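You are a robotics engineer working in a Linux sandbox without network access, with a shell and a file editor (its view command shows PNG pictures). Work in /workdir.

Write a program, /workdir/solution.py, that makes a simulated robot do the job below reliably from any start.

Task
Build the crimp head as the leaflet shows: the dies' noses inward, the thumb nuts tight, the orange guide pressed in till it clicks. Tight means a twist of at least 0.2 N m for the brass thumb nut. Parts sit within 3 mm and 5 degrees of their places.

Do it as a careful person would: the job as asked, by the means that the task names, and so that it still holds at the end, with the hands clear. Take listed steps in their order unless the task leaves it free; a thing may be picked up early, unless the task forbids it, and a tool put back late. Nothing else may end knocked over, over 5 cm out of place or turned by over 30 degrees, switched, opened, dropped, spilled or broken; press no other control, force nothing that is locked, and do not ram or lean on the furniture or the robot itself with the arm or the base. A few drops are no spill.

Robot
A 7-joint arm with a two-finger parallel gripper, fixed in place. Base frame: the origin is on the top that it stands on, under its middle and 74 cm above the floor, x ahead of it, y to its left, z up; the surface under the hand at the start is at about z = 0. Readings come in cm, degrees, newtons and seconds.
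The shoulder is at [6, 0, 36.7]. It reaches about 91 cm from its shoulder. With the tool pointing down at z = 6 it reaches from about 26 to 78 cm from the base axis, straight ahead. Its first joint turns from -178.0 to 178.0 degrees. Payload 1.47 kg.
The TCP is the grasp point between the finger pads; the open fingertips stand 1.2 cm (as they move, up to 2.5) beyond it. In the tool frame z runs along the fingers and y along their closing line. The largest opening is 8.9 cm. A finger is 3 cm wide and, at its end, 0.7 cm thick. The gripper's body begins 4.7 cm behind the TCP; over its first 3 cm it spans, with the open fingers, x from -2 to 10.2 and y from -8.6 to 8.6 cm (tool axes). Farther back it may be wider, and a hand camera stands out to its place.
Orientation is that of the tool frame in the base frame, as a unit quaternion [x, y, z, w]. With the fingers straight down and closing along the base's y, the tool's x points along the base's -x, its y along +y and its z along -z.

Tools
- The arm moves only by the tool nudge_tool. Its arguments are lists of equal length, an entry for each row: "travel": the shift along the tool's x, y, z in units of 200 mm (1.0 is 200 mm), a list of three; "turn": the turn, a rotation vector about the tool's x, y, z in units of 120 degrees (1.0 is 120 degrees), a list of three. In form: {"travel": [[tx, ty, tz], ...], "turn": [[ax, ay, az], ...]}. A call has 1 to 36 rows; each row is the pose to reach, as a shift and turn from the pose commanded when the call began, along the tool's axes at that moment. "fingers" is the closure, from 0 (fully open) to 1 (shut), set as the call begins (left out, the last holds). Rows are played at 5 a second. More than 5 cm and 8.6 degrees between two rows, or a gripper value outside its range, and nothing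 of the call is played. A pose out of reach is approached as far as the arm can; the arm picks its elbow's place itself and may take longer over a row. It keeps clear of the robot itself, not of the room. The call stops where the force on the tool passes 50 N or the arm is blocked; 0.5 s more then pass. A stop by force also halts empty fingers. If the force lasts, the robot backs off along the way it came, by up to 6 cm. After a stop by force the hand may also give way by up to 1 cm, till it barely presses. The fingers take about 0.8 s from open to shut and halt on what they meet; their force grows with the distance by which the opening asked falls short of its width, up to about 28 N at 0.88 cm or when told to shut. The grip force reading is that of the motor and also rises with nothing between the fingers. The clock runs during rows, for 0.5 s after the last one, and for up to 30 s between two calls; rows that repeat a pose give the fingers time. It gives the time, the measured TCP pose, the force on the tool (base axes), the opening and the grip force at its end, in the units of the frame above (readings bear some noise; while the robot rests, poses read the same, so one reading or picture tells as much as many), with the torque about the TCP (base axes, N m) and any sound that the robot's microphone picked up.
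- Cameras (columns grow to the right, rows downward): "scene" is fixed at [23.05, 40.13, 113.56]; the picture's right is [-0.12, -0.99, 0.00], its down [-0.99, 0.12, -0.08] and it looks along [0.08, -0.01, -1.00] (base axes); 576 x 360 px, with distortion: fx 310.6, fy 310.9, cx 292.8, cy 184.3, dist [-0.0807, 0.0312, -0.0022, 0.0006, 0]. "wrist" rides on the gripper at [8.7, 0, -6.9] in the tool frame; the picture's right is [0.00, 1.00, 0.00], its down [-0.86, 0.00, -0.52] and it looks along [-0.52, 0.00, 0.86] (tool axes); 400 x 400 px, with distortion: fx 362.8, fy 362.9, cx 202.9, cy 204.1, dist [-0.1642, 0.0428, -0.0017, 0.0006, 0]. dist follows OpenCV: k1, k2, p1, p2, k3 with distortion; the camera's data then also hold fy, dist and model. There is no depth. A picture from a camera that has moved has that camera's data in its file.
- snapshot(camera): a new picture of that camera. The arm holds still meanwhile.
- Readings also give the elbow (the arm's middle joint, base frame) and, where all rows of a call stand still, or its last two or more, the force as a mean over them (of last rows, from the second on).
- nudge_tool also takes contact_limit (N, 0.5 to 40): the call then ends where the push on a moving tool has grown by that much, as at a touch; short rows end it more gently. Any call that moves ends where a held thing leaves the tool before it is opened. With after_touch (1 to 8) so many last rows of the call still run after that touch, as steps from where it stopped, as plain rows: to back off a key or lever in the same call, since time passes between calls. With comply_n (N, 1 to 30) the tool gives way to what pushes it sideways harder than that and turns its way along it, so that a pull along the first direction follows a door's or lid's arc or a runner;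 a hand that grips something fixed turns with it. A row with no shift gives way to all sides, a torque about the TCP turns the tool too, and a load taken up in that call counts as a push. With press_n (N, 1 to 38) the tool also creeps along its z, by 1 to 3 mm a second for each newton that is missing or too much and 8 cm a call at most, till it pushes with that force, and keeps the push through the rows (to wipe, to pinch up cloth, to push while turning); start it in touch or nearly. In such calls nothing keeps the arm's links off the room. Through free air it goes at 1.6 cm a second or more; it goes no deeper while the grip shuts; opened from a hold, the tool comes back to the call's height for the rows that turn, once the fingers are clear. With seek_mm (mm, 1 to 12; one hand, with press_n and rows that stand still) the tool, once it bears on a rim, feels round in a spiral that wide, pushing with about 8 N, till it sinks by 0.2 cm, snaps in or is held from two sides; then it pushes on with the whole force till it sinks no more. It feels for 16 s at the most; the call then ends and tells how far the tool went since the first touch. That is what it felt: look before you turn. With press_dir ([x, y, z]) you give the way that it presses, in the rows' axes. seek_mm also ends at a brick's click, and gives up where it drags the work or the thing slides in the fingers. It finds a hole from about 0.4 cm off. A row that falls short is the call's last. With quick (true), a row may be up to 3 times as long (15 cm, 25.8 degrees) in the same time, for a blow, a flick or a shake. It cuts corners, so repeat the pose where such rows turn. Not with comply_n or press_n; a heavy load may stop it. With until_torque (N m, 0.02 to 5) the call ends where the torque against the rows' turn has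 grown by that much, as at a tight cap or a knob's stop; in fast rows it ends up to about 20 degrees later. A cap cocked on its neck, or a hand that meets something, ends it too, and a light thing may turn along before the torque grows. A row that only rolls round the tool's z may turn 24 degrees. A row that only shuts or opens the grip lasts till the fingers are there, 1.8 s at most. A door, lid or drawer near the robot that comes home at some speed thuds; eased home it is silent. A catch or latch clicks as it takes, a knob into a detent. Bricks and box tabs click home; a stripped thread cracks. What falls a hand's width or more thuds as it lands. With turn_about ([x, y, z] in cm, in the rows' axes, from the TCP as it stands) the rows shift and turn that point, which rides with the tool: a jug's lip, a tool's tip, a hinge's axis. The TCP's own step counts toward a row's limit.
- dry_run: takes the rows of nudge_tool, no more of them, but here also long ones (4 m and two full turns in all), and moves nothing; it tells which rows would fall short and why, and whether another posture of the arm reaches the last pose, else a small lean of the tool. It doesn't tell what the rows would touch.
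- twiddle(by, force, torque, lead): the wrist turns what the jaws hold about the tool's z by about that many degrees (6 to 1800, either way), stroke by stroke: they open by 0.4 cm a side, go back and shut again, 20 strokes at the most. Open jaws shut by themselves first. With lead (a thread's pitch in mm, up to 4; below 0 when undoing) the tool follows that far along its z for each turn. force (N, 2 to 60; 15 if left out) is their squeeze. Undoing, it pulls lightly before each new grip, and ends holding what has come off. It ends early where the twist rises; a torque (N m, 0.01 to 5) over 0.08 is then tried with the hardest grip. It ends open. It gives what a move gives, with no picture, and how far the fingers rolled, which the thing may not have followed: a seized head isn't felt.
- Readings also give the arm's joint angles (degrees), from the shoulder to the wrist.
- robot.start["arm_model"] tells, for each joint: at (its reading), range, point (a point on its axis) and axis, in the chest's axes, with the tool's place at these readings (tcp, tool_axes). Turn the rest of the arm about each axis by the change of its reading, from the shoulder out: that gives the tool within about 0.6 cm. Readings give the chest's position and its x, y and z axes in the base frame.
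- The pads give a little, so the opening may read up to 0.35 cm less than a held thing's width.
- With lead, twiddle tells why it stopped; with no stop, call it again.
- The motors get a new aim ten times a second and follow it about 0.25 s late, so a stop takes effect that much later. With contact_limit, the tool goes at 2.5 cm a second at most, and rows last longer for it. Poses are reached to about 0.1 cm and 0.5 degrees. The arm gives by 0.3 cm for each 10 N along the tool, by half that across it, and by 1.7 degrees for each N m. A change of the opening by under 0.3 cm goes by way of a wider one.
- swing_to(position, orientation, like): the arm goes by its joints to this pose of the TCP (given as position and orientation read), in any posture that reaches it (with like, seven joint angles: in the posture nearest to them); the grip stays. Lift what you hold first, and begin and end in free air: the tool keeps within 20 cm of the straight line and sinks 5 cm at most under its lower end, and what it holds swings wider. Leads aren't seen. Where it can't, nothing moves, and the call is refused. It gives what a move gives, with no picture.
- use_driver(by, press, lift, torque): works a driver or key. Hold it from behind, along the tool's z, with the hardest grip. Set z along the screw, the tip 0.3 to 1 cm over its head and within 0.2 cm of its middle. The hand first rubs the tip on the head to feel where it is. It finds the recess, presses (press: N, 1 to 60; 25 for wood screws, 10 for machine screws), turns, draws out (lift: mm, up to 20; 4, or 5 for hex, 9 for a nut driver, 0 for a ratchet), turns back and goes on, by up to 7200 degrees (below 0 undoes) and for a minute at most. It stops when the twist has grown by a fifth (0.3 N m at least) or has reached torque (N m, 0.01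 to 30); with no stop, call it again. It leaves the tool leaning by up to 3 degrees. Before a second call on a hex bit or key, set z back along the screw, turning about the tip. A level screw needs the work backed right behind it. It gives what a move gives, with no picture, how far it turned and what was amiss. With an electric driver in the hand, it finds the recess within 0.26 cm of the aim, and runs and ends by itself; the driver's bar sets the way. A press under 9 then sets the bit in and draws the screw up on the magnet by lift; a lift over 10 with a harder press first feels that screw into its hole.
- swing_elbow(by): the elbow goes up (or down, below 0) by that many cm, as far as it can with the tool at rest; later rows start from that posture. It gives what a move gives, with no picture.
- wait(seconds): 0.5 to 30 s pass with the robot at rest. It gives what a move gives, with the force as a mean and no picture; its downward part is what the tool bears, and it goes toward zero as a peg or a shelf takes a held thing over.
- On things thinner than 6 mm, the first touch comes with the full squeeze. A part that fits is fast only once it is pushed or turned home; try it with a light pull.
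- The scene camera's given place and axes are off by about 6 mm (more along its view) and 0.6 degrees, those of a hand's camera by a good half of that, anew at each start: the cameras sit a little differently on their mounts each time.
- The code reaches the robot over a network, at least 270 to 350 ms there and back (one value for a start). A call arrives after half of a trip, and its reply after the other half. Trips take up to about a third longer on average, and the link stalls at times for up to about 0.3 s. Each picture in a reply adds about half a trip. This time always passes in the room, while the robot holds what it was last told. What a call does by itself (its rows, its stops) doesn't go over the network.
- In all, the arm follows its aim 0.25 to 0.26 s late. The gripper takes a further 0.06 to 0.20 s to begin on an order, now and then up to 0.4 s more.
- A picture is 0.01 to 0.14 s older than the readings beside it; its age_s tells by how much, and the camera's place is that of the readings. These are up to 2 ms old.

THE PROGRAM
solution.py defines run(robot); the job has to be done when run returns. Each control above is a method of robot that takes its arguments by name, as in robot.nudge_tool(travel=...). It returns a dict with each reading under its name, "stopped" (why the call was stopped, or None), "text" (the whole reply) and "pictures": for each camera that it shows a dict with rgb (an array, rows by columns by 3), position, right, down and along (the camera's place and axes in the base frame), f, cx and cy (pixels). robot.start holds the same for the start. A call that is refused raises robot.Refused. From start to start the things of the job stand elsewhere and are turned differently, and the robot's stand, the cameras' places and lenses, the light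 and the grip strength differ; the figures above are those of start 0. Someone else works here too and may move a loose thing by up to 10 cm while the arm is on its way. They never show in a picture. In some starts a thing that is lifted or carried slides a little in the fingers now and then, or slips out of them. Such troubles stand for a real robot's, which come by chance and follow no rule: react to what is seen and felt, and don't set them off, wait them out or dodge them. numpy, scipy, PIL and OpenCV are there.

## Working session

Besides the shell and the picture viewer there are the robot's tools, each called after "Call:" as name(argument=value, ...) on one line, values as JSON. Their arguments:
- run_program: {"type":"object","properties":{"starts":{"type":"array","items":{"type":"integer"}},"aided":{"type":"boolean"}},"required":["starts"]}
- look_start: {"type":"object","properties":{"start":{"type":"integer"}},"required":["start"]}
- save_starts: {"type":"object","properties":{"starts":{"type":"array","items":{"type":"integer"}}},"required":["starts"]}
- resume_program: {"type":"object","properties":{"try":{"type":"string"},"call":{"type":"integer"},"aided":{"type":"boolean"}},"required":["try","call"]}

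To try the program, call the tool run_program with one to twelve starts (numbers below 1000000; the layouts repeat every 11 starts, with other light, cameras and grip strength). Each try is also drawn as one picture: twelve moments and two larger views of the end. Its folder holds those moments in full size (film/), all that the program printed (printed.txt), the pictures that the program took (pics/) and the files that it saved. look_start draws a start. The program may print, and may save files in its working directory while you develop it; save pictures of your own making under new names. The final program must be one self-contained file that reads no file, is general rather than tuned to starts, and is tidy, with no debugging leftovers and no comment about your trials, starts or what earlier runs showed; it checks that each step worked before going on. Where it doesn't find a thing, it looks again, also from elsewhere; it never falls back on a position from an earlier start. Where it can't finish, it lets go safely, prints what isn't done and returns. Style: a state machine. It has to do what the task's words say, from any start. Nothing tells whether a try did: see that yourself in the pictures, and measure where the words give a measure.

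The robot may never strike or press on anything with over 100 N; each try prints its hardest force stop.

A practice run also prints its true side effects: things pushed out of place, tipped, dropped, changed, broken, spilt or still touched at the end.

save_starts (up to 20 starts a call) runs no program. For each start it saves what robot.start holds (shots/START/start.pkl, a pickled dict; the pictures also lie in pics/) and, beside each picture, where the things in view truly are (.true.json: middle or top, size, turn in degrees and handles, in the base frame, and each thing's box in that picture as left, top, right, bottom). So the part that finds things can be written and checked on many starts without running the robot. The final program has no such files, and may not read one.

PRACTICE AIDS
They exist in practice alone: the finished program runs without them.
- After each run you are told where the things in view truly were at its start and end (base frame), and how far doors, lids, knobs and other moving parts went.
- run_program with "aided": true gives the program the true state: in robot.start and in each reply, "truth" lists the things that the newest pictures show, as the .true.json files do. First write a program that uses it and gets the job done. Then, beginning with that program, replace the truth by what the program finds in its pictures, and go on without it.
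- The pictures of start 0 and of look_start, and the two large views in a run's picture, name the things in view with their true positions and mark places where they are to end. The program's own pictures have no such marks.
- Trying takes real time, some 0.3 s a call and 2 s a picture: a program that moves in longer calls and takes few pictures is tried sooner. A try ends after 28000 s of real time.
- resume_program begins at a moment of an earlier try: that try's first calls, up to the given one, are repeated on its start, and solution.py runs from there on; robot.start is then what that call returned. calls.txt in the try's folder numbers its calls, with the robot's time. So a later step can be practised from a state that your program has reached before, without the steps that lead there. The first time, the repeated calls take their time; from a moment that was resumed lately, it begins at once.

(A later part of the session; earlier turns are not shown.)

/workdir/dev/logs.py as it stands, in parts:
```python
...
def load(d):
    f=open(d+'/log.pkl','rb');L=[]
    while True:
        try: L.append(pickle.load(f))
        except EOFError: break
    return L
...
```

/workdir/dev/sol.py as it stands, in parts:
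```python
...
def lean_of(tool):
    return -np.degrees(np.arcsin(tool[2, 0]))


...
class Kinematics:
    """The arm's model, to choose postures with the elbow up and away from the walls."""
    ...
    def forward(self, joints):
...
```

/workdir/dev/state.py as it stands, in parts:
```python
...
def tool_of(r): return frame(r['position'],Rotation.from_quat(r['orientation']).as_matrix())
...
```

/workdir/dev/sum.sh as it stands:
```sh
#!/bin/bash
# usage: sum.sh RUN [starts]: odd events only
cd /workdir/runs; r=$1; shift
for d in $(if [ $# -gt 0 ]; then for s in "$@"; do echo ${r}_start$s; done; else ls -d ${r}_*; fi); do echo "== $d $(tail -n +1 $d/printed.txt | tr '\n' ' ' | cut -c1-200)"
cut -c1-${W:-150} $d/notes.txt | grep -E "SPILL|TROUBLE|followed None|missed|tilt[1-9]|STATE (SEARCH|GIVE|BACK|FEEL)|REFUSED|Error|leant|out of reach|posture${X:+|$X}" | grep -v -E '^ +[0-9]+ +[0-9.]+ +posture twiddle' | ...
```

Call:
run_program(starts=[125,126,127,128,129,130,131,132], aided=true)

```text
start 125: the program ran to its end; ended at 2531 s after 977 calls; force stops 0; side effects: none; picture: runs/017_start125/film.png
truly, at the start (base frame, cm): brass nest bush middle [32.2, 3.5, 1.2], turned -92.0 degrees; crimp die middle [59.5, 28.7, 1.7], turned 108.0 degrees; crimp die middle [76.9, 30.3, 1.7], turned 10.0 degrees; crimp die middle [42.4, -3.1, 1.7], turned 134.0 degrees; crimp die middle [77.8, 11.9, 1.7], turned -149.0 degrees; crimp die middle [71.0, 1.1, 1.7], turned -5.0 degrees; crimp die middle [64.5, -4.9, 1.7], turned 108.0 degrees; blue head cover middle [20.8, 12.1, 1.1], turned 175.0 degrees; brass thumb nut middle [60.9, 5.4, 0.8], turned -103.0 degrees; brass thumb nut middle [71.6, 26.5, 0.8], turned 64.0 degrees; brass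 thumb nut middle [50.4, 25.1, 0.8], turned 122.0 degrees; orange sleeve guide middle [32.0, 18.3, 1.2], turned -175.0 degrees; leaflet middle [32.5, -19.8, 13.3], turned -172.0 degrees
truly, at the end (base frame, cm): blue head cover middle [44.9, 10.0, 6.8], turned -180.0 degrees; brass thumb nut middle [44.9, 4.8, 7.1], turned -127.0 degrees; brass thumb nut middle [40.4, 12.6, 7.1], turned -175.0 degrees; brass thumb nut middle [49.4, 12.6, 7.1], turned 56.0 degrees; orange sleeve guide middle [44.9, 10.0, 8.1], turned -27.0 degrees; leaflet middle [32.5, -19.8, 13.3], turned -172.0 degrees
The crimp head is built.
calls 977 time 2530.6

start 126: the program ran to its end; ended at 2198 s after 620 calls; force stops 0; side effects: none; picture: runs/017_start126/film.png
truly, at the start (base frame, cm): brass nest bush middle [48.9, 31.4, 1.2], turned 144.0 degrees; crimp die middle [54.7, 12.0, 1.7], turned 78.0 degrees; crimp die middle [43.8, 33.5, 1.7], turned 15.0 degrees; crimp die middle [26.9, 24.5, 1.7], turned 144.0 degrees; crimp die middle [41.9, 38.5, 1.7], turned -3.0 degrees; crimp die middle [56.8, 35.1, 1.7], turned 64.0 degrees; crimp die middle [30.0, 9.9, 1.7], turned 169.0 degrees; blue head cover middle [19.0, 9.7, 1.1], turned -179.0 degrees; brass thumb nut middle [33.1, 40.0, 0.8], turned 164.0 degrees; brass thumb nut middle [71.1, 39.3, 0.8], turned -61.0 degrees; brass thumb nut middle [73.5, 33.0, 0.8], turned -60.0 degrees; orange sleeve guide middle [30.2, 33.8, 1.2], turned -136.0 degrees; leaflet middle [49.7, -4.5, 13.3], turned -175.0 degrees
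truly, at the end (base frame, cm): blue head cover middle [40.0, 20.0, 6.8], turned -180.0 degrees; brass thumb nut middle [40.0, 14.8, 7.1], turned -59.0 degrees; brass thumb nut middle [44.5, 22.6, 7.1], turned -11.0 degrees; brass thumb nut middle [35.5, 22.6, 7.1], turned -155.0 degrees; orange sleeve guide middle [40.0, 20.0, 8.1], turned 48.0 degrees; leaflet middle [49.7, -4.5, 13.3], turned -175.0 degrees
The crimp head is built.
calls 620 time 2197.3

start 127: the program ran to its end; ended at 1489 s after 527 calls; force stops 0; side effects: none; picture: runs/017_start127/film.png
truly, at the start (base frame, cm): brass nest bush middle [33.7, 30.8, 1.2], turned -87.0 degrees; crimp die middle [60.3, 27.7, 1.7], turned 61.0 degrees; crimp die middle [65.9, 26.2, 1.7], turned -179.0 degrees; crimp die middle [52.3, 23.7, 1.7], turned 76.0 degrees; crimp die middle [36.3, -6.3, 1.7], turned 65.0 degrees; crimp die middle [39.6, 21.8, 1.7], turned 35.0 degrees; crimp die middle [32.8, 20.1, 1.7], turned 173.0 degrees; blue head cover middle [21.5, 8.4, 1.1], turned -167.0 degrees; brass thumb nut middle [42.7, -7.2, 0.8], turned 102.0 degrees; brass thumb nut middle [21.3, 29.0, 0.8], turned -133.0 degrees; brass thumb nut middle [61.3, -2.3, 0.8], turned 91.0 degrees; orange sleeve guide middle [45.2, 22.7, 1.2], turned -83.0 degrees
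truly, at the end (base frame, cm): blue head cover middle [40.0, 9.9, 6.8], turned 180.0 degrees; brass thumb nut middle [40.0, 4.8, 7.1], turned -91.0 degrees; brass thumb nut middle [35.5, 12.6, 7.1], turned 22.0 degrees; brass thumb nut middle [44.5, 12.6, 7.1], turned -175.0 degrees; orange sleeve guide middle [40.0, 9.9, 8.1], turned -84.0 degrees; leaflet middle [40.8, -22.1, 13.3], turned -175.0 degrees
The crimp head is built.
calls 527 time 1488.7

start 128: the program ran to its end; ended at 2130 s after 818 calls; force stops 0; side effects: none; picture: runs/017_start128/film.png
truly, at the start (base frame, cm): brass nest bush middle [37.0, 31.8, 1.2], turned 148.0 degrees; crimp die middle [45.4, 40.1, 1.7], turned -169.0 degrees; crimp die middle [25.5, 30.6, 1.7], turned -79.0 degrees; crimp die middle [62.3, 33.5, 1.7], turned -107.0 degrees; crimp die middle [44.3, 5.1, 1.7], turned 81.0 degrees; crimp die middle [63.4, 41.6, 1.7], turned 43.0 degrees; crimp die middle [60.5, 6.3, 1.7], turned 140.0 degrees; blue head cover middle [10.3, 28.8, 1.1], turned -144.0 degrees; brass thumb nut middle [56.6, 35.7, 0.8], turned 98.0 degrees; brass thumb nut middle [53.3, 41.7, 0.8], turned -28.0 degrees; brass thumb nut middle [69.2, 37.4, 0.8], turned -100.0 degrees; orange sleeve guide middle [47.3, 17.9, 1.2], turned -131.0 degrees; leaflet middle [40.5, -9.4, 13.3], turned 176.0 degrees
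truly, at the end (base frame, cm): blue head cover middle [34.9, 20.0, 6.8], turned 180.0 degrees; brass thumb nut middle [35.0, 14.8, 7.1], turned 93.0 degrees; brass thumb nut middle [30.5, 22.6, 7.1], turned 14.0 degrees; brass thumb nut middle [39.5, 22.6, 7.1], turned 0.0 degrees; orange sleeve guide middle [34.9, 20.0, 8.1], turned -116.0 degrees; leaflet middle [40.5, -9.4, 13.3], turned 176.0 degrees
The crimp head is built.
calls 818 time 2129.9

start 129: the program ran to its end; ended at 1021 s after 364 calls; force stops 0; side effects: none; picture: runs/017_start129/film.png
truly, at the start (base frame, cm): brass nest bush middle [33.0, 34.5, 1.2], turned 119.0 degrees; crimp die middle [57.2, 42.1, 1.7], turned -9.0 degrees; crimp die middle [32.6, 42.0, 1.7], turned 150.0 degrees; crimp die middle [24.7, 30.9, 1.7], turned 75.0 degrees; crimp die middle [47.3, 22.9, 1.7], turned -8.0 degrees; crimp die middle [54.0, 32.7, 1.7], turned -50.0 degrees; crimp die middle [53.9, 21.4, 1.7], turned 177.0 degrees; blue head cover middle [26.8, 2.6, 1.1], turned 42.0 degrees; brass thumb nut middle [52.9, 52.8, 0.8], turned -44.0 degrees; brass thumb nut middle [27.7, 37.2, 0.8], turned -55.0 degrees; brass thumb nut middle [16.3, 19.6, 0.8], turned -116.0 degrees; orange sleeve guide middle [18.2, 11.7, 1.2], turned -46.0 degrees; leaflet middle [54.8, -3.5, 13.3], turned -142.0 degrees
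truly, at the end (base frame, cm): brass nest bush middle [35.4, 21.2, 3.4], turned 103.0 degrees; crimp die middle [34.7, 23.5, 3.9], turned 105.0 degrees; crimp die middle [33.0, 21.9, 3.9], turned 165.0 degrees; crimp die middle [37.6, 20.6, 3.9], turned -15.0 degrees; crimp die middle [34.5, 39.0, 0.6], turned 23.0 degrees; crimp die middle [37.1, 22.9, 3.9], turned 45.0 degrees; crimp die middle [33.6, 19.5, 3.9], turned -135.0 degrees; blue head cover middle [26.8, 2.6, 1.1], turned 42.0 degrees; brass thumb nut middle [52.9, 52.8, 0.8], turned -44.0 degrees; brass thumb nut middle [27.7, 37.2, 0.8], turned -55.0 degrees; brass thumb nut middle [16.3, 19.6, 0.8], turned -116.0 degrees; orange sleeve guide middle [18.2, 11.7, 1.2], turned -46.0 degrees; leaflet middle [54.8, -3.5, 13.3], turned -142.0 degrees
truly, parts that move: top tool cabinet drawer slides from 0 (shut) to 375 (open) mm: 0 at the start, 0 to 0 on the way, 0 at the end
Not done: 2 x die, 1 x cover, 3 x thumb nut, 1 x guide
calls 364 time 1020.5

start 130: the program ran to its end; ended at 707 s after 336 calls; force stops 0; side effects: none; picture: runs/017_start130/film.png
truly, at the start (base frame, cm): brass nest bush middle [47.5, 14.3, 1.2], turned 13.0 degrees; crimp die middle [73.4, 34.7, 1.7], turned -169.0 degrees; crimp die middle [40.4, 14.9, 1.7], turned 118.0 degrees; crimp die middle [46.4, 34.6, 1.7], turned -102.0 degrees; crimp die middle [46.8, 44.5, 1.7], turned 60.0 degrees; crimp die middle [67.9, 39.0, 1.7], turned -123.0 degrees; crimp die middle [28.8, 15.9, 1.7], turned -161.0 degrees; blue head cover middle [15.3, 30.6, 1.1], turned -153.0 degrees; brass thumb nut middle [51.8, 14.5, 0.8], turned 84.0 degrees; brass thumb nut middle [70.1, 44.7, 0.8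], turned 48.0 degrees; brass thumb nut middle [38.1, 42.5, 0.8], turned -137.0 degrees
truly, at the end (base frame, cm): brass nest bush middle [40.0, 25.0, 3.4], turned -47.0 degrees; crimp die middle [42.4, 25.0, 3.9], turned 0.0 degrees; crimp die middle [38.9, 27.0, 3.9], turned 120.0 degrees; crimp die middle [38.8, 22.9, 3.9], turned -120.0 degrees; crimp die middle [41.2, 27.1, 3.9], turned 60.0 degrees; crimp die middle [37.6, 25.0, 3.9], turned 180.0 degrees; crimp die middle [41.2, 22.9, 3.9], turned -60.0 degrees; blue head cover middle [15.3, 30.6, 1.1], turned -153.0 degrees; brass thumb nut middle [51.8, 14.5, 0.8], turned 84.0 degrees; brass thumb nut middle [70.1, 44.7, 0.8], turned 48.0 degrees; brass thumb nut middle [38.1, 42.5, 0.8], turned -137.0 degrees; orange sleeve guide middle [2.8, 28.9, 1.2], turned -98.0 degrees; leaflet middle [44.1, -0.6, 13.3], turned 174.0 degrees
Not done: 1 x die, 1 x cover, 3 x thumb nut, 1 x guide
calls 336 time 706.3

start 131: the program ran to its end; ended at 1615 s after 590 calls; force stops 0; side effects: none; picture: runs/017_start131/film.png
truly, at the start (base frame, cm): brass nest bush middle [52.5, 9.6, 1.2], turned -99.0 degrees; crimp die middle [37.7, 37.2, 1.7], turned 106.0 degrees; crimp die middle [72.5, 7.4, 1.7], turned 28.0 degrees; crimp die middle [24.2, 23.6, 1.7], turned -139.0 degrees; crimp die middle [46.2, 39.6, 1.7], turned 1.0 degrees; crimp die middle [39.9, 4.9, 1.7], turned 6.0 degrees; crimp die middle [48.7, 6.2, 1.7], turned 4.0 degrees; blue head cover middle [19.1, 12.2, 1.1], turned -165.0 degrees; brass thumb nut middle [47.2, 33.6, 0.8], turned -39.0 degrees; brass thumb nut middle [32.5, 11.0, 0.8], turned 75.0 degrees; brass thumb nut middle [28.4, 36.1,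 0.8], turned -59.0 degrees; orange sleeve guide middle [38.8, 29.3, 1.2], turned 73.0 degrees; leaflet middle [46.1, -10.7, 13.3], turned -179.0 degrees
truly, at the end (base frame, cm): brass nest bush middle [40.0, 20.0, 3.4], turned 119.0 degrees; crimp die middle [41.2, 22.1, 3.9], turned 60.0 degrees; crimp die middle [39.0, 18.4, 7.3], turned -120.0 degrees; crimp die middle [38.8, 17.9, 3.9], turned -120.0 degrees; crimp die middle [44.7, 40.1, 0.6], turned 13.0 degrees; crimp die middle [37.6, 20.0, 3.9], turned -179.0 degrees; crimp die middle [42.4, 20.0, 3.9], turned 0.0 degrees; blue head cover middle [19.1, 12.2, 1.1], turned -165.0 degrees; brass thumb nut middle [47.2, 33.6, 0.8], turned -39.0 degrees; brass thumb nut middle [32.5, 11.0, 0.8], turned 75.0 degrees; brass thumb nut middle [28.4, 36.1, 0.8], turned -59.0 degrees; orange sleeve guide middle [38.8, 29.3, 1.2], turned 73.0 degrees; leaflet middle [46.1, -10.7, 13.3], turned -179.0 degrees
truly, parts that move: top tool cabinet drawer slides from 0 (shut) to 375 (open) mm: 0 at the start, 0 to 0 on the way, 0 at the end; second tool cabinet drawer slides from 0 (shut) to 375 (open) mm: 0 at the start, 0 to 0 on the way, 0 at the end
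Not done: 3 x die, 1 x cover, 3 x thumb nut, 1 x guide
calls 590 time 1615.0

start 132: the program ran to its end; ended at 371 s after 163 calls; force stops 0; side effects: none; picture: runs/017_start132/film.png
truly, at the start (base frame, cm): brass nest bush middle [9.3, 46.9, 1.2], turned -53.0 degrees; crimp die middle [59.1, 43.0, 1.7], turned -167.0 degrees; crimp die middle [31.7, 42.3, 1.7], turned 179.0 degrees; crimp die middle [66.9, 39.5, 1.7], turned -27.0 degrees; crimp die middle [44.0, 41.6, 1.7], turned 104.0 degrees; crimp die middle [37.4, 39.6, 1.7], turned -161.0 degrees; crimp die middle [23.4, 16.9, 1.7], turned 21.0 degrees; blue head cover middle [10.1, 30.3, 1.1], turned 174.0 degrees; brass thumb nut middle [63.6, 19.7, 0.8], turned -109.0 degrees; brass thumb nut middle [22.1, 22.6, 0.8], turned -112.0 degrees; brass thumb nut middle [19.5, 42.7, 0.8], turned 85.0 degrees; orange sleeve guide middle [20.7, 34.2, 1.2], turned -44.0 degrees
truly, at the end (base frame, cm): brass nest bush middle [35.0, 25.0, 3.4], turned 109.0 degrees; crimp die middle [59.1, 43.0, 1.7], turned -167.0 degrees; crimp die middle [31.7, 42.3, 1.7], turned 179.0 degrees; crimp die middle [66.9, 39.5, 1.7], turned -27.0 degrees; crimp die middle [44.0, 41.6, 1.7], turned 104.0 degrees; crimp die middle [37.4, 39.6, 1.7], turned -161.0 degrees; crimp die middle [23.4, 16.9, 1.7], turned 21.0 degrees; blue head cover middle [10.1, 30.3, 1.1], turned 174.0 degrees; brass thumb nut middle [63.6, 19.7, 0.8], turned -109.0 degrees; brass thumb nut middle [22.1, 22.6, 0.8], turned -112.0 degrees; brass thumb nut middle [19.5, 42.7, 0.8], turned 85.0 degrees; orange sleeve guide middle [20.7, 34.2, 1.2], turned -44.0 degrees
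Not done: 1 x bush, 6 x die, 1 x cover, 3 x thumb nut, 1 x guide
calls 163 time 370.2
```

```bash
cd /workdir/runs; for s in 132 130; do echo == $s; n=$(grep -n BLIND 017_start$s/notes.txt | tail -2 | head -1 | cut -d: -f1); tail -n +$((n-4)) 017_start$s/notes.txt | grep -v posture | cut -c1-170 | head -30; done
```

```text
== 132
  81  155.0     nudge_tool [34.97, 24.97, 6.24] 2.48 [-0.2, -0.2, -0.5] hardest press of base, trunk or arm so far: 90 N
  82  156.7     nudge_tool [34.88, 24.95, 9.67] 2.48 [0.6, -0.3, 0.1] hardest press of base, trunk or arm so far: 90 N
  83  158.1     nudge_tool [34.88, 24.95, 9.66] 6.49 [0.6, -0.9, 0.1] hardest press of base, trunk or arm so far: 90 N
  84  158.1 sits bush 0.67 -0.01
  84  158.1 BLIND
  85  160.8     nudge_tool [34.98, 25.16, 28.0] 6.49 [1.0, 0.0, 1.0] hardest press of base, trunk or arm so far: 90 N
  86  162.2     nudge_tool [35.01, 25.16, 27.97] 8.89 [0.8, 0.8, -0.5] hardest press of base, trunk or arm so far: 90 N
  87  163.6     swing_to [36.82, 26.52, 28.01] 8.89 [-0.1, -0.6, -1.1] hardest press of base, trunk or arm so far: 90 N
  88  165.4     nudge_tool [37.0, 26.79, 12.51] 8.89 [0.2, 0.3, 0.0] hardest press of base, trunk or arm so far: 90 N
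  90  167.9     nudge_tool [36.89, 26.79, 28.14] 8.89 [0.1, -1.5, 1.1] hardest press of base, trunk or arm so far: 90 N
  91  170.6     swing_to [33.49, 26.72, 28.04] 8.89 [-0.2, 0.2, 0.1] hardest press of base, trunk or arm so far: 90 N
  92  172.5     nudge_tool [33.78, 26.65, 12.59] 8.89 [0.6, 0.3, 0.2] hardest press of base, trunk or arm so far: 90 N
  93  172.5 sits bush 0.65 -0.01
  93  172.5 BLIND
  93  172.5 STATE LOOK_AGAIN
  94  174.9     nudge_tool [33.36, 26.71, 27.93] 8.89 [0.6, -0.7, 0.8] hardest press of base, trunk or arm so far: 90 N
  95  177.7     swing_to [42.04, 30.97, 28.02] 8.89 [0.1, 0.1, -0.5] hardest press of base, trunk or arm so far: 90 N
  96  179.2     nudge_tool [41.96, 31.09, 19.98] 8.89 [0.6, 0.7, 0.3] hardest press of base, trunk or arm so far: 90 N
  98  181.1     nudge_tool [42.1, 31.06, 28.22] 8.89 [1.0, 0.2, -0.3] hardest press of base, trunk or arm so far: 90 N
  99  183.6     swing_to [41.05, 17.95, 28.03] 8.89 [-1.4, 0.4, 0.0] hardest press of base, trunk or arm so far: 90 N
 100  185.1     nudge_tool [41.21, 18.16, 20.02] 8.89 [0.3, -0.3, 0.3] hardest press of base, trunk or arm so far: 90 N
 102  187.1     nudge_tool [40.88, 17.99, 28.17] 8.89 [-0.5, -1.1, -0.6] hardest press of base, trunk or arm so far: 90 N
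 103  190.9     swing_to [29.03, 31.97, 28.03] 8.89 [-0.2, 0.6, -0.8] hardest press of base, trunk or arm so far: 90 N
 104  192.4     nudge_tool [28.77, 32.18, 20.1] 8.89 [0.0, 0.0, 0.2] hardest press of base, trunk or arm so far: 90 N
 105  192.4   seen (7.0s) die[23.5 16.8] t0 m0.78; thumb nut[22.2 22.6] t0 m0.77; die[37.1 40.8] t90 m0.60; gone ['die', 'die', 'thumb nut']
 105  192.4 STATE CHOOSE
 105  192.4 STATE FEEL_SEAT
 106  201.4     nudge_tool [28.84, 32.09, 28.14] 8.89 [0.2, 0.6, -0.4] hardest press of base, trunk or arm so far: 90 N
 107  204.0     swing_to [35.06, 24.94, 28.04] 8.89 [0.1, 0.7, 0.4] hardest press of base, trunk or arm so far: 90 N
 108  206.0     nudge_tool [34.82, 24.96, 10.64] 8.89 [-0.4, 0.2, 0.4] hardest press of base, trunk or arm so far: 90 N
== 130
 191  336.6 over 1.40 [-0.02  0.01 -1.4 ]
 192  339.8 pressed 0.01 [ 0.03  0.08 -0.01] 0.29
 192  339.8 STATE VERIFY
 196  344.4 sits die 0.61 0.02
 196  344.4 BLIND
 205  359.8 sits die 0.52 -0.06
 205  359.8 BLIND
 205  359.8 STATE LOOK_AGAIN
 217  379.6   seen (5.3s) thumb nut[38.2 42.5] t0 m0.84; die[27.9 15.5] t180 m0.70; die[28.9 14.7] t90 m0.57; gone ['die', 'thumb nut']
 217  379.6 STATE CHOOSE
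 217  379.6 STATE FEEL_SEAT
 222  397.3     nudge_tool [38.36, 27.74, 7.93] 1.89 [0.3, -0.7, 1.9] stopped in row 9: touch
 223  398.9 STATE CHOOSE
 223  398.9 STATE SEARCH
 239  417.6   seen (50.8s) cover[15.4 30.5] t0 m0.88; thumb nut[38.2 42.4] t0 m0.82; die[29.  15.9] t0 m0.81; guide[ 2.8 28.9] t0 m0.81; thumb nut[70.2 44.6] t0 m0.81; th
 239  417.6 STATE CHOOSE
 239  417.6 STATE SEARCH
 249  460.9   seen (34.3s) cover[15.4 30.5] t0 m0.90; thumb nut[38.2 42.4] t0 m0.83; guide[ 2.8 28.9] t0 m0.82; thumb nut[70.2 44.6] t0 m0.81; die[29.  15.9] t0 m0.80; th
 249  460.9 STATE CHOOSE
 249  460.9 STATE APPROACH
 249  460.9 pick <die m0.80 at [29.01 15.93  1.65] tilt0 roll-73 lean15>15 w3.6 c3.6 bench>
 253  496.9 followed [28.98 15.96  1.65]
 253  496.9 STATE GRASP
 258  505.0 grip 0.56 [ 0.08  0.08 -0.05] 3.64
 258  505.0 STATE SET_DOWN
 258  505.0 park [25.03 23.33  4.19] -19.64 15.00
 260  508.6 slid 0.52 0.63 [-0.25  0.    0.15] 1.57
 262  513.8     nudge_tool [24.85, 23.28, 4.22] 3.64 [-0.6, 0.1, 0.5] stopped in row 7: touch
 262  513.8 down -0.02 0.22 [47.2, 20.5, 4.3, 149.3, -15.3, 25.4, -4.0]
 264  516.6 STATE CHOOSE
```

```bash
cd /workdir; X="BLIND|down|pick <" N=40 W=130 dev/sum.sh 017 129 | grep -v posture;
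```

```text
== 017_start129 Not done: 2 x die, 1 x cover, 3 x thumb nut, 1 x guide calls 364 time 1020.5 
  26   36.6 pick <bush m0.85 at [33.02 34.7   1.16] tilt0 roll0 lean0>0 w2.0 c0.0 seat0>
  46   80.5 pick <die m0.83 at [47.29 23.08  1.73] tilt0 roll36 lean0>0 w1.2 c0.0 seat1>
  56   96.1 SPILL die 0 10 [48.39 22.83  8.78] 13.08
  58   97.9    REFUSED nudge_tool row 2 steps farther than a row can; nothing moved
  58   97.9 TROUBLE Blocked(Refused('row 2 steps farther than a row can; nothing moved'))
  72  122.0 pick <die m0.79 at [53.99 21.53  1.73] tilt0 roll27 lean0>0 w1.2 c0.2 seat4>
  94  166.2 pick <die m0.77 at [54.04 32.86  1.73] tilt0 roll83 lean0>0 w1.2 c0.2 seat1>
 115  202.6 pick <die m0.81 at [24.68 30.94  1.73] tilt0 roll-14 lean0>0 w1.2 c0.2 seat6>
 139  240.9 pick <die m0.81 at [32.73 42.04  1.73] tilt0 roll89 lean0>0 w1.2 c1.1 seat3>
 160  276.9 pick <die m0.76 at [57.09 42.29  1.73] tilt0 roll-132 lean0>0 w1.2 c2.5 seat5>
 169  300.4 SPILL die 6 23 [60.61 30.81  8.86] 26.94
 171  305.1 TROUBLE Dropped()
 185  328.4 pick <die m0.78 at [59.95 31.53  1.73] tilt0 roll68 lean0>0 w1.2 c0.1 seat2>
 206  374.2 BLIND
 227  409.3 STATE FEEL_SEAT
 233  426.3 STATE SEARCH
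 259  491.6 pick <die m0.80 at [57.11 35.14  0.63] tilt90 roll-81 lean30>-60 w3.6 c7.2 bench>
 271  550.0 down 0.30 0.12 [62.2, 66.4, -4.5, 131.5, 0.9, -77.8, 5.0]
 273  553.8 pick <die m1.00 at [34.98 45.03  1.73] tilt0 roll89 lean0>0 w1.2 c0.5 seat2>
 287  599.1 STATE BACK_OUT
 360 1014.1 STATE GIVE_UP
```

```bash
cd /workdir/runs; grep -l "hardest press" 01[4-7]_*/notes.txt; n=$(grep -n "hardest press" 017_start132/notes.txt | head -1 | cut -d: -f1); head -n $((n+3)) 017_start132/notes.txt | tail -n 22 | cut -c1-250; awk '$1>=106' 017_start132/notes.txt | sed 's/hardest press of base, trunk or arm so far: 90 N//' | grep -v -E "\] *$" | head -12 | cut -c1-150; cd ../dev; python - <<'E'
from state import *
L=load('/workdir/runs/017_start132')
i=next(i for i,(n,k,r) in enumerate(L) if 'hardest' in r.get('text',''))
for j in range(i-3,i+2):
    n,k,r=L[j]
    if 'position' in r: print(j,n,r['position'],r['joint angles'],r['elbow'],round(lean_of(tool_of(r))),len(k.get('travel',[])))
print(L[i][2]['text'][-500:])
E
```

```text
014_start103/notes.txt
014_start107/notes.txt
017_start132/notes.txt
  12   19.9 STATE SURVEY
  26   38.1   seen (9.3s) die[44.2 41.5] t0 m0.84; cover[10.3 30.2] t0 m0.82; die[67.  39.5] t0 m0.81; die[23.6 16.8] t0 m0.79; guide[20.8 34.2] t0 m0.79; thumb nut[63.7 19.6] t0 m0.78; die[37.6 39.5] t0 m0.77; die[59.2 42.9] t0 m0.77; die[31.9 42.2]
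  26   38.1 STATE CHOOSE
  26   38.1 STATE APPROACH
  26   38.1 pick <bush m0.74 at [ 9.39 46.85  1.26] tilt0 roll-120 lean0>0 w2.0 c1.8 seat0>
  30   56.6 followed [ 9.39 46.9   1.26]
  30   56.6 STATE GRASP
  36   66.0 grip 0.82 [-0.05  0.    0.1 ] 1.95
  36   66.0 STATE BRING
  38   74.0 slid 0.13 0.86 [ 0.06 -0.    0.25] 1.69
  38   74.0 STATE SET_DOWN
  38   74.0 park [35.11 11.04  4.33] 0.00 1.69
  40   77.6 slid 0.84 0.87 [-0.06 -0.    0.03] 0.75
  42   83.1     nudge_tool [35.11, 11.09, 4.37] 1.90 [-0.8, -0.3, 1.0] stopped in row 7: touch
  42   83.1 down -0.04 0.07 [57.2, 22.2, -25.1, 153.8, 51.7, 12.3, -38.3]
  44   86.1 STATE CHOOSE
  44   86.1 STATE APPROACH
  44   86.1 pick <bush m1.00 at [35.11 11.06  1.26] tilt0 roll0 lean0>0 w2.0 c0.0 seat0>
  45   89.4     nudge_tool [34.75, 10.6, 22.0] 3.36 [0.3, 1.0, 0.1] the forearm leant on something, up to 91 N | hardest press of base, trunk or arm so far: 90 N | stopped in row 6: the arm was blocked (forearm on something outside)
  45   89.4     posture nudge_tool [64.5, -29.0, -45.1, 155.6, -27.1, 51.0, 20.5]
  45   89.4 TROUBLE Blocked('stopped in row 6: the arm was blocked (forearm on something outside); the commanded pose is now the measured one')
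  45   89.4 STATE RECOVER
 113  215.1 STATE CHOOSE
 113  215.1 STATE SEARCH
 129  235.8 STATE CHOOSE
 129  235.8 STATE SEARCH
 139  280.6 STATE CHOOSE
 139  280.6 STATE SEARCH
 153  326.3 STATE CHOOSE
 153  326.3 STATE SEARCH
 163  370.2 STATE CHOOSE
 163  370.2 STATE SEARCH
 163  370.2 STATE GIVE_UP
42 nudge_tool [35.11, 11.09, 4.37] [57.2, 22.2, -25.1, 153.8, 51.7, 12.3, -38.3] [16.13, 11.83, 61.84] 2 11
43 nudge_tool [35.11, 11.09, 4.36] [57.2, 22.2, -25.1, 153.8, 51.7, 12.3, -38.2] [16.13, 11.83, 61.84] 2 1
44 nudge_tool [35.25, 10.98, 7.75] [68.8, 14.1, -40.3, 157.2, 34.7, 16.5, -25.2] [12.99, 9.02, 64.07] 2 4
45 nudge_tool [34.75, 10.6, 22.0] [64.5, -29.0, -45.1, 155.6, -27.1, 51.0, 20.5] [4.49, -11.45, 63.96] 2 6
46 nudge_tool [34.65, 10.49, 24.82] [63.0, -32.5, -41.3, 153.0, -26.1, 57.9, 20.3] [3.62, -12.85, 63.53] 2 6
2]
width: 3.36
finger_force: 0.0
joint angles: [64.5, -29.0, -45.1, 155.6, -27.1, 51.0, 20.5]
elbow: [4.49, -11.45, 63.96]
joints allow a turn about the tool's z of: [170.0, -230.0]
the forearm leant on something, up to 91 N
chest position: [0.0, 0.0, 36.72]
chest axes: [[1.0, 0.0, 0.0], [0.0, 1.0, 0.0], [0.0, 0.0, 1.0]]
hardest press of base, trunk or arm so far: 90 N
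stops so far: 1
stopped in row 6: the arm was blocked (forearm on something outside); the commanded pose is now the measured one
```

```bash
cd /workdir/dev; python - <<'E'
from state import *
import glob
for d in sorted(glob.glob('/workdir/runs/01[67]_*')):
    L=load(d);R=[(i,n,r) for i,(n,k,r) in enumerate(L) if 'elbow' in r]
    E=np.array([r['elbow'] for i,n,r in R]);J=np.array([r['joint angles'] for i,n,r in R])
    k=E[3:,1].argmin()+3;m=E[3:,0].argmin()+3
    print(d[-3:],int(d[-3:])%11,'start',E[0],'miny',E[k],R[k][:2],J[k][:3],'minx',E[m][:2],'|j3|>25: %d%%'%(100*np.mean(abs(J[:,2])>25)))
L=load('/workdir/runs/017_start132')
for j in range(26,46):
    n,k,r=L[j]
    if 'position' in r: print(j,n,r['position'],r['joint angles'],r['elbow'],len(k.get('travel',[])))
print(L[0][2]['arm_model']['range'])
cv2.imwrite('/workdir/view/a.png',L[0][2]['pictures']['scene']['rgb'][:,:,::-1])
E
grep -l swing_elbow ../runs/*/calls.txt | head
```

```text
114 4 start [ 6.3 -9.9 64.7] miny [ 5.5 -7.3 65.6] (155, 'nudge_tool') [ 56.1 -19.6 -43.2] minx [-2.3  1.4] |j3|>25: 9%
115 5 start [15.8 20.7 55.4] miny [ 0.3 -6.8 65.2] (23, 'swing_to') [ 51.9 -27.    2.1] minx [-2.7 -3.9] |j3|>25: 6%
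116 6 start [ 0.6 -5.8 65.5] miny [ 2.2 -6.7 65.3] (259, 'swing_to') [ 60.7 -25.    1.5] minx [-3.1 -0.2] |j3|>25: 7%
117 7 start [10.8 24.7 52.1] miny [ 4.1 -8.3 65.3] (332, 'swing_to') [ 79.4 -26.5   2.2] minx [-5.9 -4.2] |j3|>25: 10%
118 8 start [ 5.7  0.3 66.2] miny [ 1.  -3.6 65.9] (181, 'nudge_tool') [ 36.6 -21.8   2. ] minx [ 1.  -3.2] |j3|>25: 0%
119 9 start [  3.5 -10.9  64.5] miny [ 6.4 -8.3 65.3] (379, 'swing_to') [ 93.7 -26.1   3. ] minx [-2.2 -1.6] |j3|>25: 7%
120 10 start [ 11.1 -12.2  63.8] miny [ 12.  -11.8  63.5] (209, 'nudge_tool') [-83.9  29.  115. ] minx [-2.2 -3.4] |j3|>25: 6%
121 0 start [ 5.4 -1.  66.5] miny [ 4.2 -9.6 65.1] (268, 'swing_to') [ 80.1 -29.5   2.1] minx [-3.6 -0.9] |j3|>25: 6%
122 1 start [14.9 21.6 55.3] miny [29.8 -6.1 53.6] (101, 'nudge_tool') [-14.5  45.5   0.5] minx [-4.  -1.2] |j3|>25: 2%
123 2 start [ 13.7 -21.2  56. ] miny [-1.3 -4.5 65.4] (23, 'swing_to') [ 31.3 -26.7  -0.1] minx [-2.9 -3.3] |j3|>25: 9%
124 3 start [11.3  4.2 65.5] miny [ 2.8 -7.9 65. ] (23, 'swing_to') [ 66.6 -26.9   1.3] minx [-2.  -2.7] |j3|>25: 3%
125 4 start [ 6.7 -0.5 66.4] miny [-1.1 -7.3 64.5] (809, 'nudge_tool') [ 46.  -30.4  -0.2] minx [-5.2 -2.1] |j3|>25: 7%
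126 5 start [13.3 19.3 58.2] miny [ 0.5 -6.7 65.3] (23, 'swing_to') [ 52.1 -26.9   1.9] minx [-2.7 -3.7] |j3|>25: 7%
127 6 start [ 9.5  8.2 64.9] miny [ 2.4 -9.7 64.8] (358, 'nudge_tool') [ 70.9 -30.2   1.4] minx [-3.2  1.4] |j3|>25: 7%
128 7 start [  5.6 -12.6  63.8] miny [ 1.1 -8.  65. ] (96, 'swing_to') [ 58.6 -28.6   0.2] minx [-3.6 13.2] |j3|>25: 9%
129 8 start [  6.2 -17.3  60.9] miny [ 1.3 -7.2 64.9] (246, 'swing_to') [ 57.1 -26.7   2.5] minx [-2.4 -1.5] |j3|>25: 31%
130 9 start [ 5.5  0.7 66.4] miny [ 1.  -7.2 65.3] (323, 'swing_to') [ 57.5 -27.2   2.4] minx [-2.4 -1.7] |j3|>25: 4%
131 10 start [ 7.6 -6.9 65.5] miny [ 2.6 -8.  65.2] (527, 'nudge_tool') [ 68.8 -26.8   1.1] minx [-4.  -4.3] |j3|>25: 5%
132 0 start [ 6.1  7.  65.4] miny [  3.6 -12.8  63.5] (46, 'nudge_tool') [ 63.  -32.5 -41.3] minx [-4.1 -2.4] |j3|>25: 8%
27 swing_to [9.36, 46.84, 28.06] [82.9, 3.0, 3.0, 121.3, -0.1, 56.0, -119.8] [6.63, 7.01, 65.65] 0
28 nudge_tool [9.42, 46.94, 7.65] [83.4, 27.5, 2.3, 128.0, -2.6, 24.4, -118.1] [7.61, 17.91, 60.32] 6
29 nudge_tool [9.46, 46.94, 7.65] [83.4, 27.5, 2.2, 128.0, -2.6, 24.4, -118.0] [7.61, 17.91, 60.32] 1
31 nudge_tool [9.46, 46.94, 7.65] [83.4, 27.5, 2.2, 128.0, -2.6, 24.4, -118.0] [7.61, 17.91, 60.32] 1
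32 nudge_tool [9.19, 46.89, 3.93] [83.5, 33.5, 2.2, 126.9, -3.8, 19.4, -116.9] [7.87, 20.46, 58.3] 10
33 nudge_tool [9.24, 46.77, 3.99] [83.3, 33.2, 2.3, 127.2, -4.0, 19.5, -117.3] [8.2, 20.53, 58.45] 2
34 nudge_tool [9.27, 46.92, 4.11] [83.7, 33.3, 2.0, 126.5, -4.0, 20.5, -116.6] [8.32, 20.37, 58.42] 2
35 nudge_tool [9.27, 46.93, 4.12] [83.0, 33.4, 2.6, 126.3, -3.6, 20.9, -117.3] [8.3, 20.27, 58.15] 1
37 nudge_tool [35.02, 25.07, 8.28] [78.5, 20.0, -32.3, 145.4, 31.6, 20.0, -23.3] [11.44, 13.42, 62.77] 32
39 nudge_tool [34.73, 10.98, 8.56] [72.1, 10.9, -44.6, 159.0, 28.2, 16.8, -20.1] [12.03, 7.86, 64.95] 10
41 nudge_tool [35.22, 11.07, 5.13] [59.9, 20.5, -28.5, 154.5, 48.3, 13.5, -35.6] [15.48, 11.32, 62.36] 8
42 nudge_tool [35.11, 11.09, 4.37] [57.2, 22.2, -25.1, 153.8, 51.7, 12.3, -38.3] [16.13, 11.83, 61.84] 11
43 nudge_tool [35.11, 11.09, 4.36] [57.2, 22.2, -25.1, 153.8, 51.7, 12.3, -38.2] [16.13, 11.83, 61.84] 1
44 nudge_tool [35.25, 10.98, 7.75] [68.8, 14.1, -40.3, 157.2, 34.7, 16.5, -25.2] [12.99, 9.02, 64.07] 4
45 nudge_tool [34.75, 10.6, 22.0] [64.5, -29.0, -45.1, 155.6, -27.1, 51.0, 20.5] [4.49, -11.45, 63.96] 6
[[-175.0, 175.0], [-116.0, 118.0], [-175.0, 175.0], [-3.0, 181.0], [-175.0, 175.0], [-95.0, 178.0], [-175.0, 175.0]]
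```

View /workdir/view/a.png

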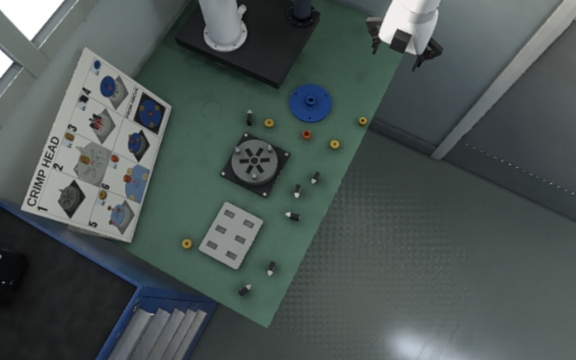

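```bash
cd /workdir/dev; cat > elbow.py <<'E'
from state import *
import glob
def extent(K,j):
    _,p,a=K.forward(np.array(j));e=p[3]
    e=e+a[3]*((p[2]-e)@a[3])
    corner=p[4]+a[4]*((e-p[4])@a[4])
    pts=np.array([q+s*a[3] for q in (e,corner) for s in (-5,5)])
    return pts[:,1].min()-5,pts[:,0].min()-5
if __name__=='__main__':
  out=[]
  for d in sorted(glob.glob('/workdir/runs/'+sys.argv[1]+'_*')):
    L=load(d);K=Kinematics(L[0][2])
    out+=[(*np.round(extent(K,r['joint angles']),1),d[-3:],i,n,r['joint angles'],r['position']) for i,(n,k,r) in enumerate(L) if 'elbow' in r and i>2 and (n!='nudge_tool' or len(k['travel'])>1)]
  out.sort()
  for name in ('nudge_tool','twiddle','swing_to','swing_elbow'):
    for o in [o for o in out if o[4]==name][:int(sys.argv[2])]: print(*o)
E
python elbow.py "01[67]" 7; head -60 ../runs/003_start*/printed.txt | grep -i -E "leant" | head -3
```

```text
-21.8 -3.6 132 46 nudge_tool [63.0, -32.5, -41.3, 153.0, -26.1, 57.9, 20.3] [34.65, 10.49, 24.82]
-20.8 -2.2 132 45 nudge_tool [64.5, -29.0, -45.1, 155.6, -27.1, 51.0, 20.5] [34.75, 10.6, 22.0]
-20.5 4.5 120 209 nudge_tool [-83.9, 29.0, 115.0, 135.8, -29.9, 60.7, -70.4] [41.38, 17.16, 28.04]
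-18.3 23.3 125 373 nudge_tool [-16.9, 45.3, 5.0, 99.0, 43.6, 40.3, 62.8] [65.23, -5.04, 7.35]
-18.2 25.1 125 377 nudge_tool [-16.0, 51.4, 6.6, 96.6, 46.0, 35.1, 61.1] [65.82, -3.59, 3.0]
-18.0 25.3 125 376 nudge_tool [-15.4, 51.6, 5.9, 95.8, 45.1, 36.0, 62.5] [65.99, -3.52, 3.1]
-17.6 23.6 122 101 nudge_tool [-14.5, 45.5, 0.5, 100.4, -0.3, 33.8, -75.2] [62.19, -13.97, 4.82]
-11.7 10.0 122 401 twiddle [-0.7, 8.8, -7.1, 154.7, 3.6, 16.6, -60.5] [40.06, -5.13, 9.6]
-11.4 13.1 123 360 twiddle [-8.2, 14.6, 6.9, 145.2, -3.9, 20.9, -105.8] [44.88, -0.3, 9.57]
-10.6 10.0 122 399 twiddle [9.9, 8.8, -16.8, 154.9, 7.7, 16.6, -5.8] [39.95, -5.2, 9.64]
-10.5 13.2 123 356 twiddle [-2.4, 14.5, 1.8, 145.7, -0.2, 19.9, -27.7] [44.89, -0.2, 9.47]
-10.1 13.1 122 304 twiddle [-3.0, 14.3, 6.1, 146.2, -5.3, 19.7, -67.3] [44.51, 2.58, 9.46]
-10.0 13.3 123 358 twiddle [0.2, 14.5, -0.4, 145.9, 1.7, 18.9, -27.0] [45.08, -0.11, 9.51]
-9.6 7.1 122 270 twiddle [-0.9, 2.5, 5.7, 164.2, -1.3, 13.2, -41.7] [35.49, 2.61, 9.53]
-16.0 -6.6 127 361 swing_to [73.0, -29.6, -0.4, 151.1, 5.7, 68.2, -152.3] [12.02, 26.12, 28.0]
-15.7 -8.4 121 463 swing_to [59.4, -29.2, 1.3, 152.2, 0.9, 57.0, -0.9] [21.03, 26.98, 28.06]
-15.7 25.2 122 160 swing_to [-12.2, 50.4, -0.9, 50.0, 0.6, 79.8, 131.0] [72.88, -15.0, 28.06]
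-15.6 -9.1 121 289 swing_to [53.1, -29.4, 1.6, 152.4, 0.8, 56.7, -0.6] [23.82, 25.19, 27.99]
-15.6 -8.2 128 96 swing_to [58.6, -28.6, 0.2, 151.8, 0.2, 56.7, -0.3] [22.08, 26.61, 27.97]
-15.4 -5.8 121 268 swing_to [80.1, -29.5, 2.1, 152.3, 1.1, 57.4, -0.8] [10.13, 30.4, 28.08]
-15.3 -10.1 125 407 swing_to [39.3, -30.0, -0.1, 151.7, 0.1, 63.1, -0.3] [28.13, 18.11, 28.04]
the forearm leant on something, up to 80 N
```

```bash
cd /workdir; cat > solution.py <<'E'
def run(robot):
    s=robot.start;print(s['position'],s['joint angles'],s['elbow'],s['time'])
    for by in (10,10):
        try:
            r=robot.swing_elbow(by=by);print(r['position'],r['orientation'],r['joint angles'],r['elbow'],r['time'],r['stopped'],r['text'].split('\n')[-1])
        except robot.Refused as e: print('refused',e)
    r=robot.nudge_tool(travel=[[0,0,-.17*i] for i in range(1,7)],turn=[[0,0,0]]*6);print(r['position'],r['joint angles'],r['elbow'],r['stopped'])
E
sed -n '44,47p' runs/017_start132/calls.txt | cut -c1-100
```

```text
44 86.1 s nudge_tool
45 89.4 s nudge_tool
46 91.5 s nudge_tool
47 93.8 s nudge_tool
```

Call:
resume_program(try="017_start132", call=44)

```text
start 132: the program ran to its end; ended at 91 s after 3 calls; force stops 0; side effects: none; picture: runs/018_start132/film.png
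truly, at the start (base frame, cm): brass nest bush middle [9.3, 46.9, 1.2], turned -53.0 degrees; crimp die middle [59.1, 43.0, 1.7], turned -167.0 degrees; crimp die middle [31.7, 42.3, 1.7], turned 179.0 degrees; crimp die middle [66.9, 39.5, 1.7], turned -27.0 degrees; crimp die middle [44.0, 41.6, 1.7], turned 104.0 degrees; crimp die middle [37.4, 39.6, 1.7], turned -161.0 degrees; crimp die middle [23.4, 16.9, 1.7], turned 21.0 degrees; blue head cover middle [10.1, 30.3, 1.1], turned 174.0 degrees; brass thumb nut middle [63.6, 19.7, 0.8], turned -109.0 degrees; brass thumb nut middle [22.1, 22.6, 0.8], turned -112.0 degrees; brass thumb nut middle [19.5, 42.7, 0.8], turned 85.0 degrees; orange sleeve guide middle [20.7, 34.2, 1.2], turned -44.0 degrees
truly, at the end (base frame, cm): brass nest bush middle [35.0, 11.1, 1.2], turned 124.0 degrees; crimp die middle [59.1, 43.0, 1.7], turned -167.0 degrees; crimp die middle [31.7, 42.3, 1.7], turned 179.0 degrees; crimp die middle [66.9, 39.5, 1.7], turned -27.0 degrees; crimp die middle [44.0, 41.6, 1.7], turned 104.0 degrees; crimp die middle [37.4, 39.6, 1.7], turned -161.0 degrees; crimp die middle [23.4, 16.9, 1.7], turned 21.0 degrees; blue head cover middle [10.1, 30.3, 1.1], turned 174.0 degrees; brass thumb nut middle [63.6, 19.7, 0.8], turned -109.0 degrees; brass thumb nut middle [22.1, 22.6, 0.8], turned -112.0 degrees; brass thumb nut middle [19.5, 42.7, 0.8], turned 85.0 degrees; orange sleeve guide middle [20.7, 34.2, 1.2], turned -44.0 degrees; leaflet middle [53.1, -9.7, 13.3], turned -163.0 degrees
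[35.26, 11.01, 7.75] [68.8, 14.1, -40.3, 157.2, 34.7, 16.5, -25.2] [13.16, 9.03, 63.94] 86.1
[35.26, 10.97, 7.79] [0.984, 0.18, -0.015, 0.003] [40.8, 10.1, -17.1, 158.8, 13.0, 13.6, -9.5] [14.52, 5.28, 64.56] 87.7 None chest axes: [[1.0, 0.0, 0.0], [0.0, 1.0, 0.0], [0.0, 0.0, 1.0]]
[35.26, 10.97, 7.79] [0.984, 0.18, -0.015, 0.003] [40.8, 10.1, -17.1, 158.8, 13.1, 13.6, -9.6] [14.52, 5.28, 64.56] 88.9 None chest axes: [[1.0, 0.0, 0.0], [0.0, 1.0, 0.0], [0.0, 0.0, 1.0]]
[35.48, 10.87, 28.32] [35.6, -27.6, -14.5, 149.4, -7.7, 59.2, 6.2] [-0.84, -6.25, 65.36] None
```

```bash
cd /workdir/runs; awk '$1>=108 && $1<=113' 017_start132/notes.txt | cut -c1-80,125-220 | head -8;  awk '$1>=227' 017_start129/notes.txt | grep -v -E "posture|STATE (CHOOSE|APPR|GRASP|BRING|INSERT|VERIFY)|followed \[" | sed -E 's/(cover|thumb nut|guide)\[[^;]*;//g' | cut -c1-190 | head -40
```

```text
 108  206.0     nudge_tool [34.82, 24.96, 10.64] 8.89 [-0.4, 0.2, 0.4] hardest p
 109  207.7     nudge_tool [34.81, 24.95, 10.65] 2.73 [-0.1, -1.2, -0.1] hardest
 110  210.3     nudge_tool [35.2, 25.02, 6.79] 2.73 [0.4, -0.6, 0.3] hardest pre
 111  212.0     nudge_tool [35.23, 25.03, 6.91] 0.02 [0.2, -1.0, 3.4] hardest pr
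 112  213.4     nudge_tool [35.24, 25.02, 6.81] 2.70 [-0.6, 0.2, 0.1] hardest pr
 113  215.1     nudge_tool [35.2, 25.12, 10.28] 2.70 [-1.0, 0.2, -0.3] hardest p
 113  215.1 STATE CHOOSE
 113  215.1 STATE SEARCH
 227  409.3   seen (4.7s)  gone ['thumb nut']
 227  409.3 STATE FEEL_SEAT
 232  424.7     nudge_tool [34.54, 24.55, 7.35] 1.89 [0.4, -0.1, -0.2] stopped in row 9: touch
 233  426.3 STATE SEARCH
 249  447.3   seen (48.8s)      die[57.  35.2] t90 m0.77; gone ['thumb nut', 'die', 'cover', 'thumb nut', 'thumb nut', 'guide']
 249  447.3 STATE SEARCH
 259  491.6   seen (30.1s)      die[57.1 35.1] t90 m0.80; gone ['cover', 'thumb nut', 'thumb nut', 'guide', 'thumb nut', 'die']
 259  491.6 pick <die m0.80 at [57.11 35.14  0.63] tilt90 roll-81 lean30>-60 w3.6 c7.2 bench>
 267  535.6 grip 0.52 [ 0.01 -0.09 -0.06] 3.63
 267  535.6 STATE SET_DOWN
 267  535.6 park [33.8  42.97  2.69] -0.10 -60.00
 269  545.2 slid 0.56 0.65 [-0.15  0.    0.16] 1.57
 271  550.0     nudge_tool [33.68, 42.93, 2.99] 3.63 [-0.4, -1.3, 0.7] stopped in row 5: touch
 271  550.0 down 0.30 0.12 [62.2, 66.4, -4.5, 131.5, 0.9, -77.8, 5.0]
 273  553.8 pick <die m1.00 at [34.98 45.03  1.73] tilt0 roll89 lean0>0 w1.2 c0.5 seat2>
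 282  568.5 grip 0.62 [ 0.02 -0.02  0.02] 1.19
 284  576.4 slid 0.56 0.68 [ 0.11 -0.   -0.06] 0.44
 285  578.6     nudge_tool [34.46, 24.5, 10.32] 1.19 [0.6, 0.5, 0.0] stopped in row 4: touch
 285  578.6 over 3.44 [-0.05  0.02 -3.44]
 286  581.9 pressed 3.43 [-0.05  0.04 -3.43] 0.16
 287  599.1     nudge_tool [34.58, 24.74, 10.28] 1.19 [-1.3, 1.6, 5.6] the tool went since the first touch: [0.09, 0.22, 0.0]
 287  599.1 sought 3.41 [ 0.15  0.2  -3.4 ]
 287  599.1 STATE BACK_OUT
 288  600.4     nudge_tool [34.62, 24.64, 10.29] 1.19 [-0.6, 0.0, 0.7] stopped in row 3: touch
 289  601.6     nudge_tool [34.6, 24.64, 10.29] 1.19 [-0.8, -0.3, -0.2] stopped in row 2: touch
 289  601.6 over 3.42 [ 0.05  0.19 -3.41]
 290  604.9 pressed 3.40 [ 0.04  0.21 -3.4 ] 0.28
 291  621.9     nudge_tool [34.69, 24.78, 10.26] 1.19 [-2.2, 0.4, 6.8] the tool went since the first touch: [0.1, 0.16, -0.01]
 291  621.9 sought 3.39 [ 0.16  0.31 -3.38]
 291  621.9 STATE BACK_OUT
 292  623.2     nudge_tool [34.69, 24.74, 10.26] 1.19 [0.7, 0.9, 1.3] stopped in row 3: touch
 293  624.4     nudge_tool [34.68, 24.75, 10.26] 1.19 [0.4, 0.3, 0.2] stopped in row 2: touch
 293  624.4 over 3.39 [ 0.14  0.3  -3.38]
 294  627.6 pressed 3.38 [ 0.11  0.41 -3.37] 0.23
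 295  644.6     nudge_tool [34.93, 24.87, 10.24] 1.19 [-1.2, 1.4, 6.0] the tool went since the first touch: [0.13, 0.13, 0.0]
 295  644.6 sought 3.36 [ 0.19  0.57 -3.36]
 295  644.6 STATE BACK_OUT
 296  646.0     nudge_tool [34.95, 24.89, 10.22] 1.19 [-0.7, -0.4, 1.2] stopped in row 3: touch
 297  647.3     nudge_tool [34.93, 24.85, 10.21] 1.19 [0.8, 0.2, 1.0] stopped in row 2: touch
 297  647.3 over 3.33 [ 0.17  0.56 -3.33]
```

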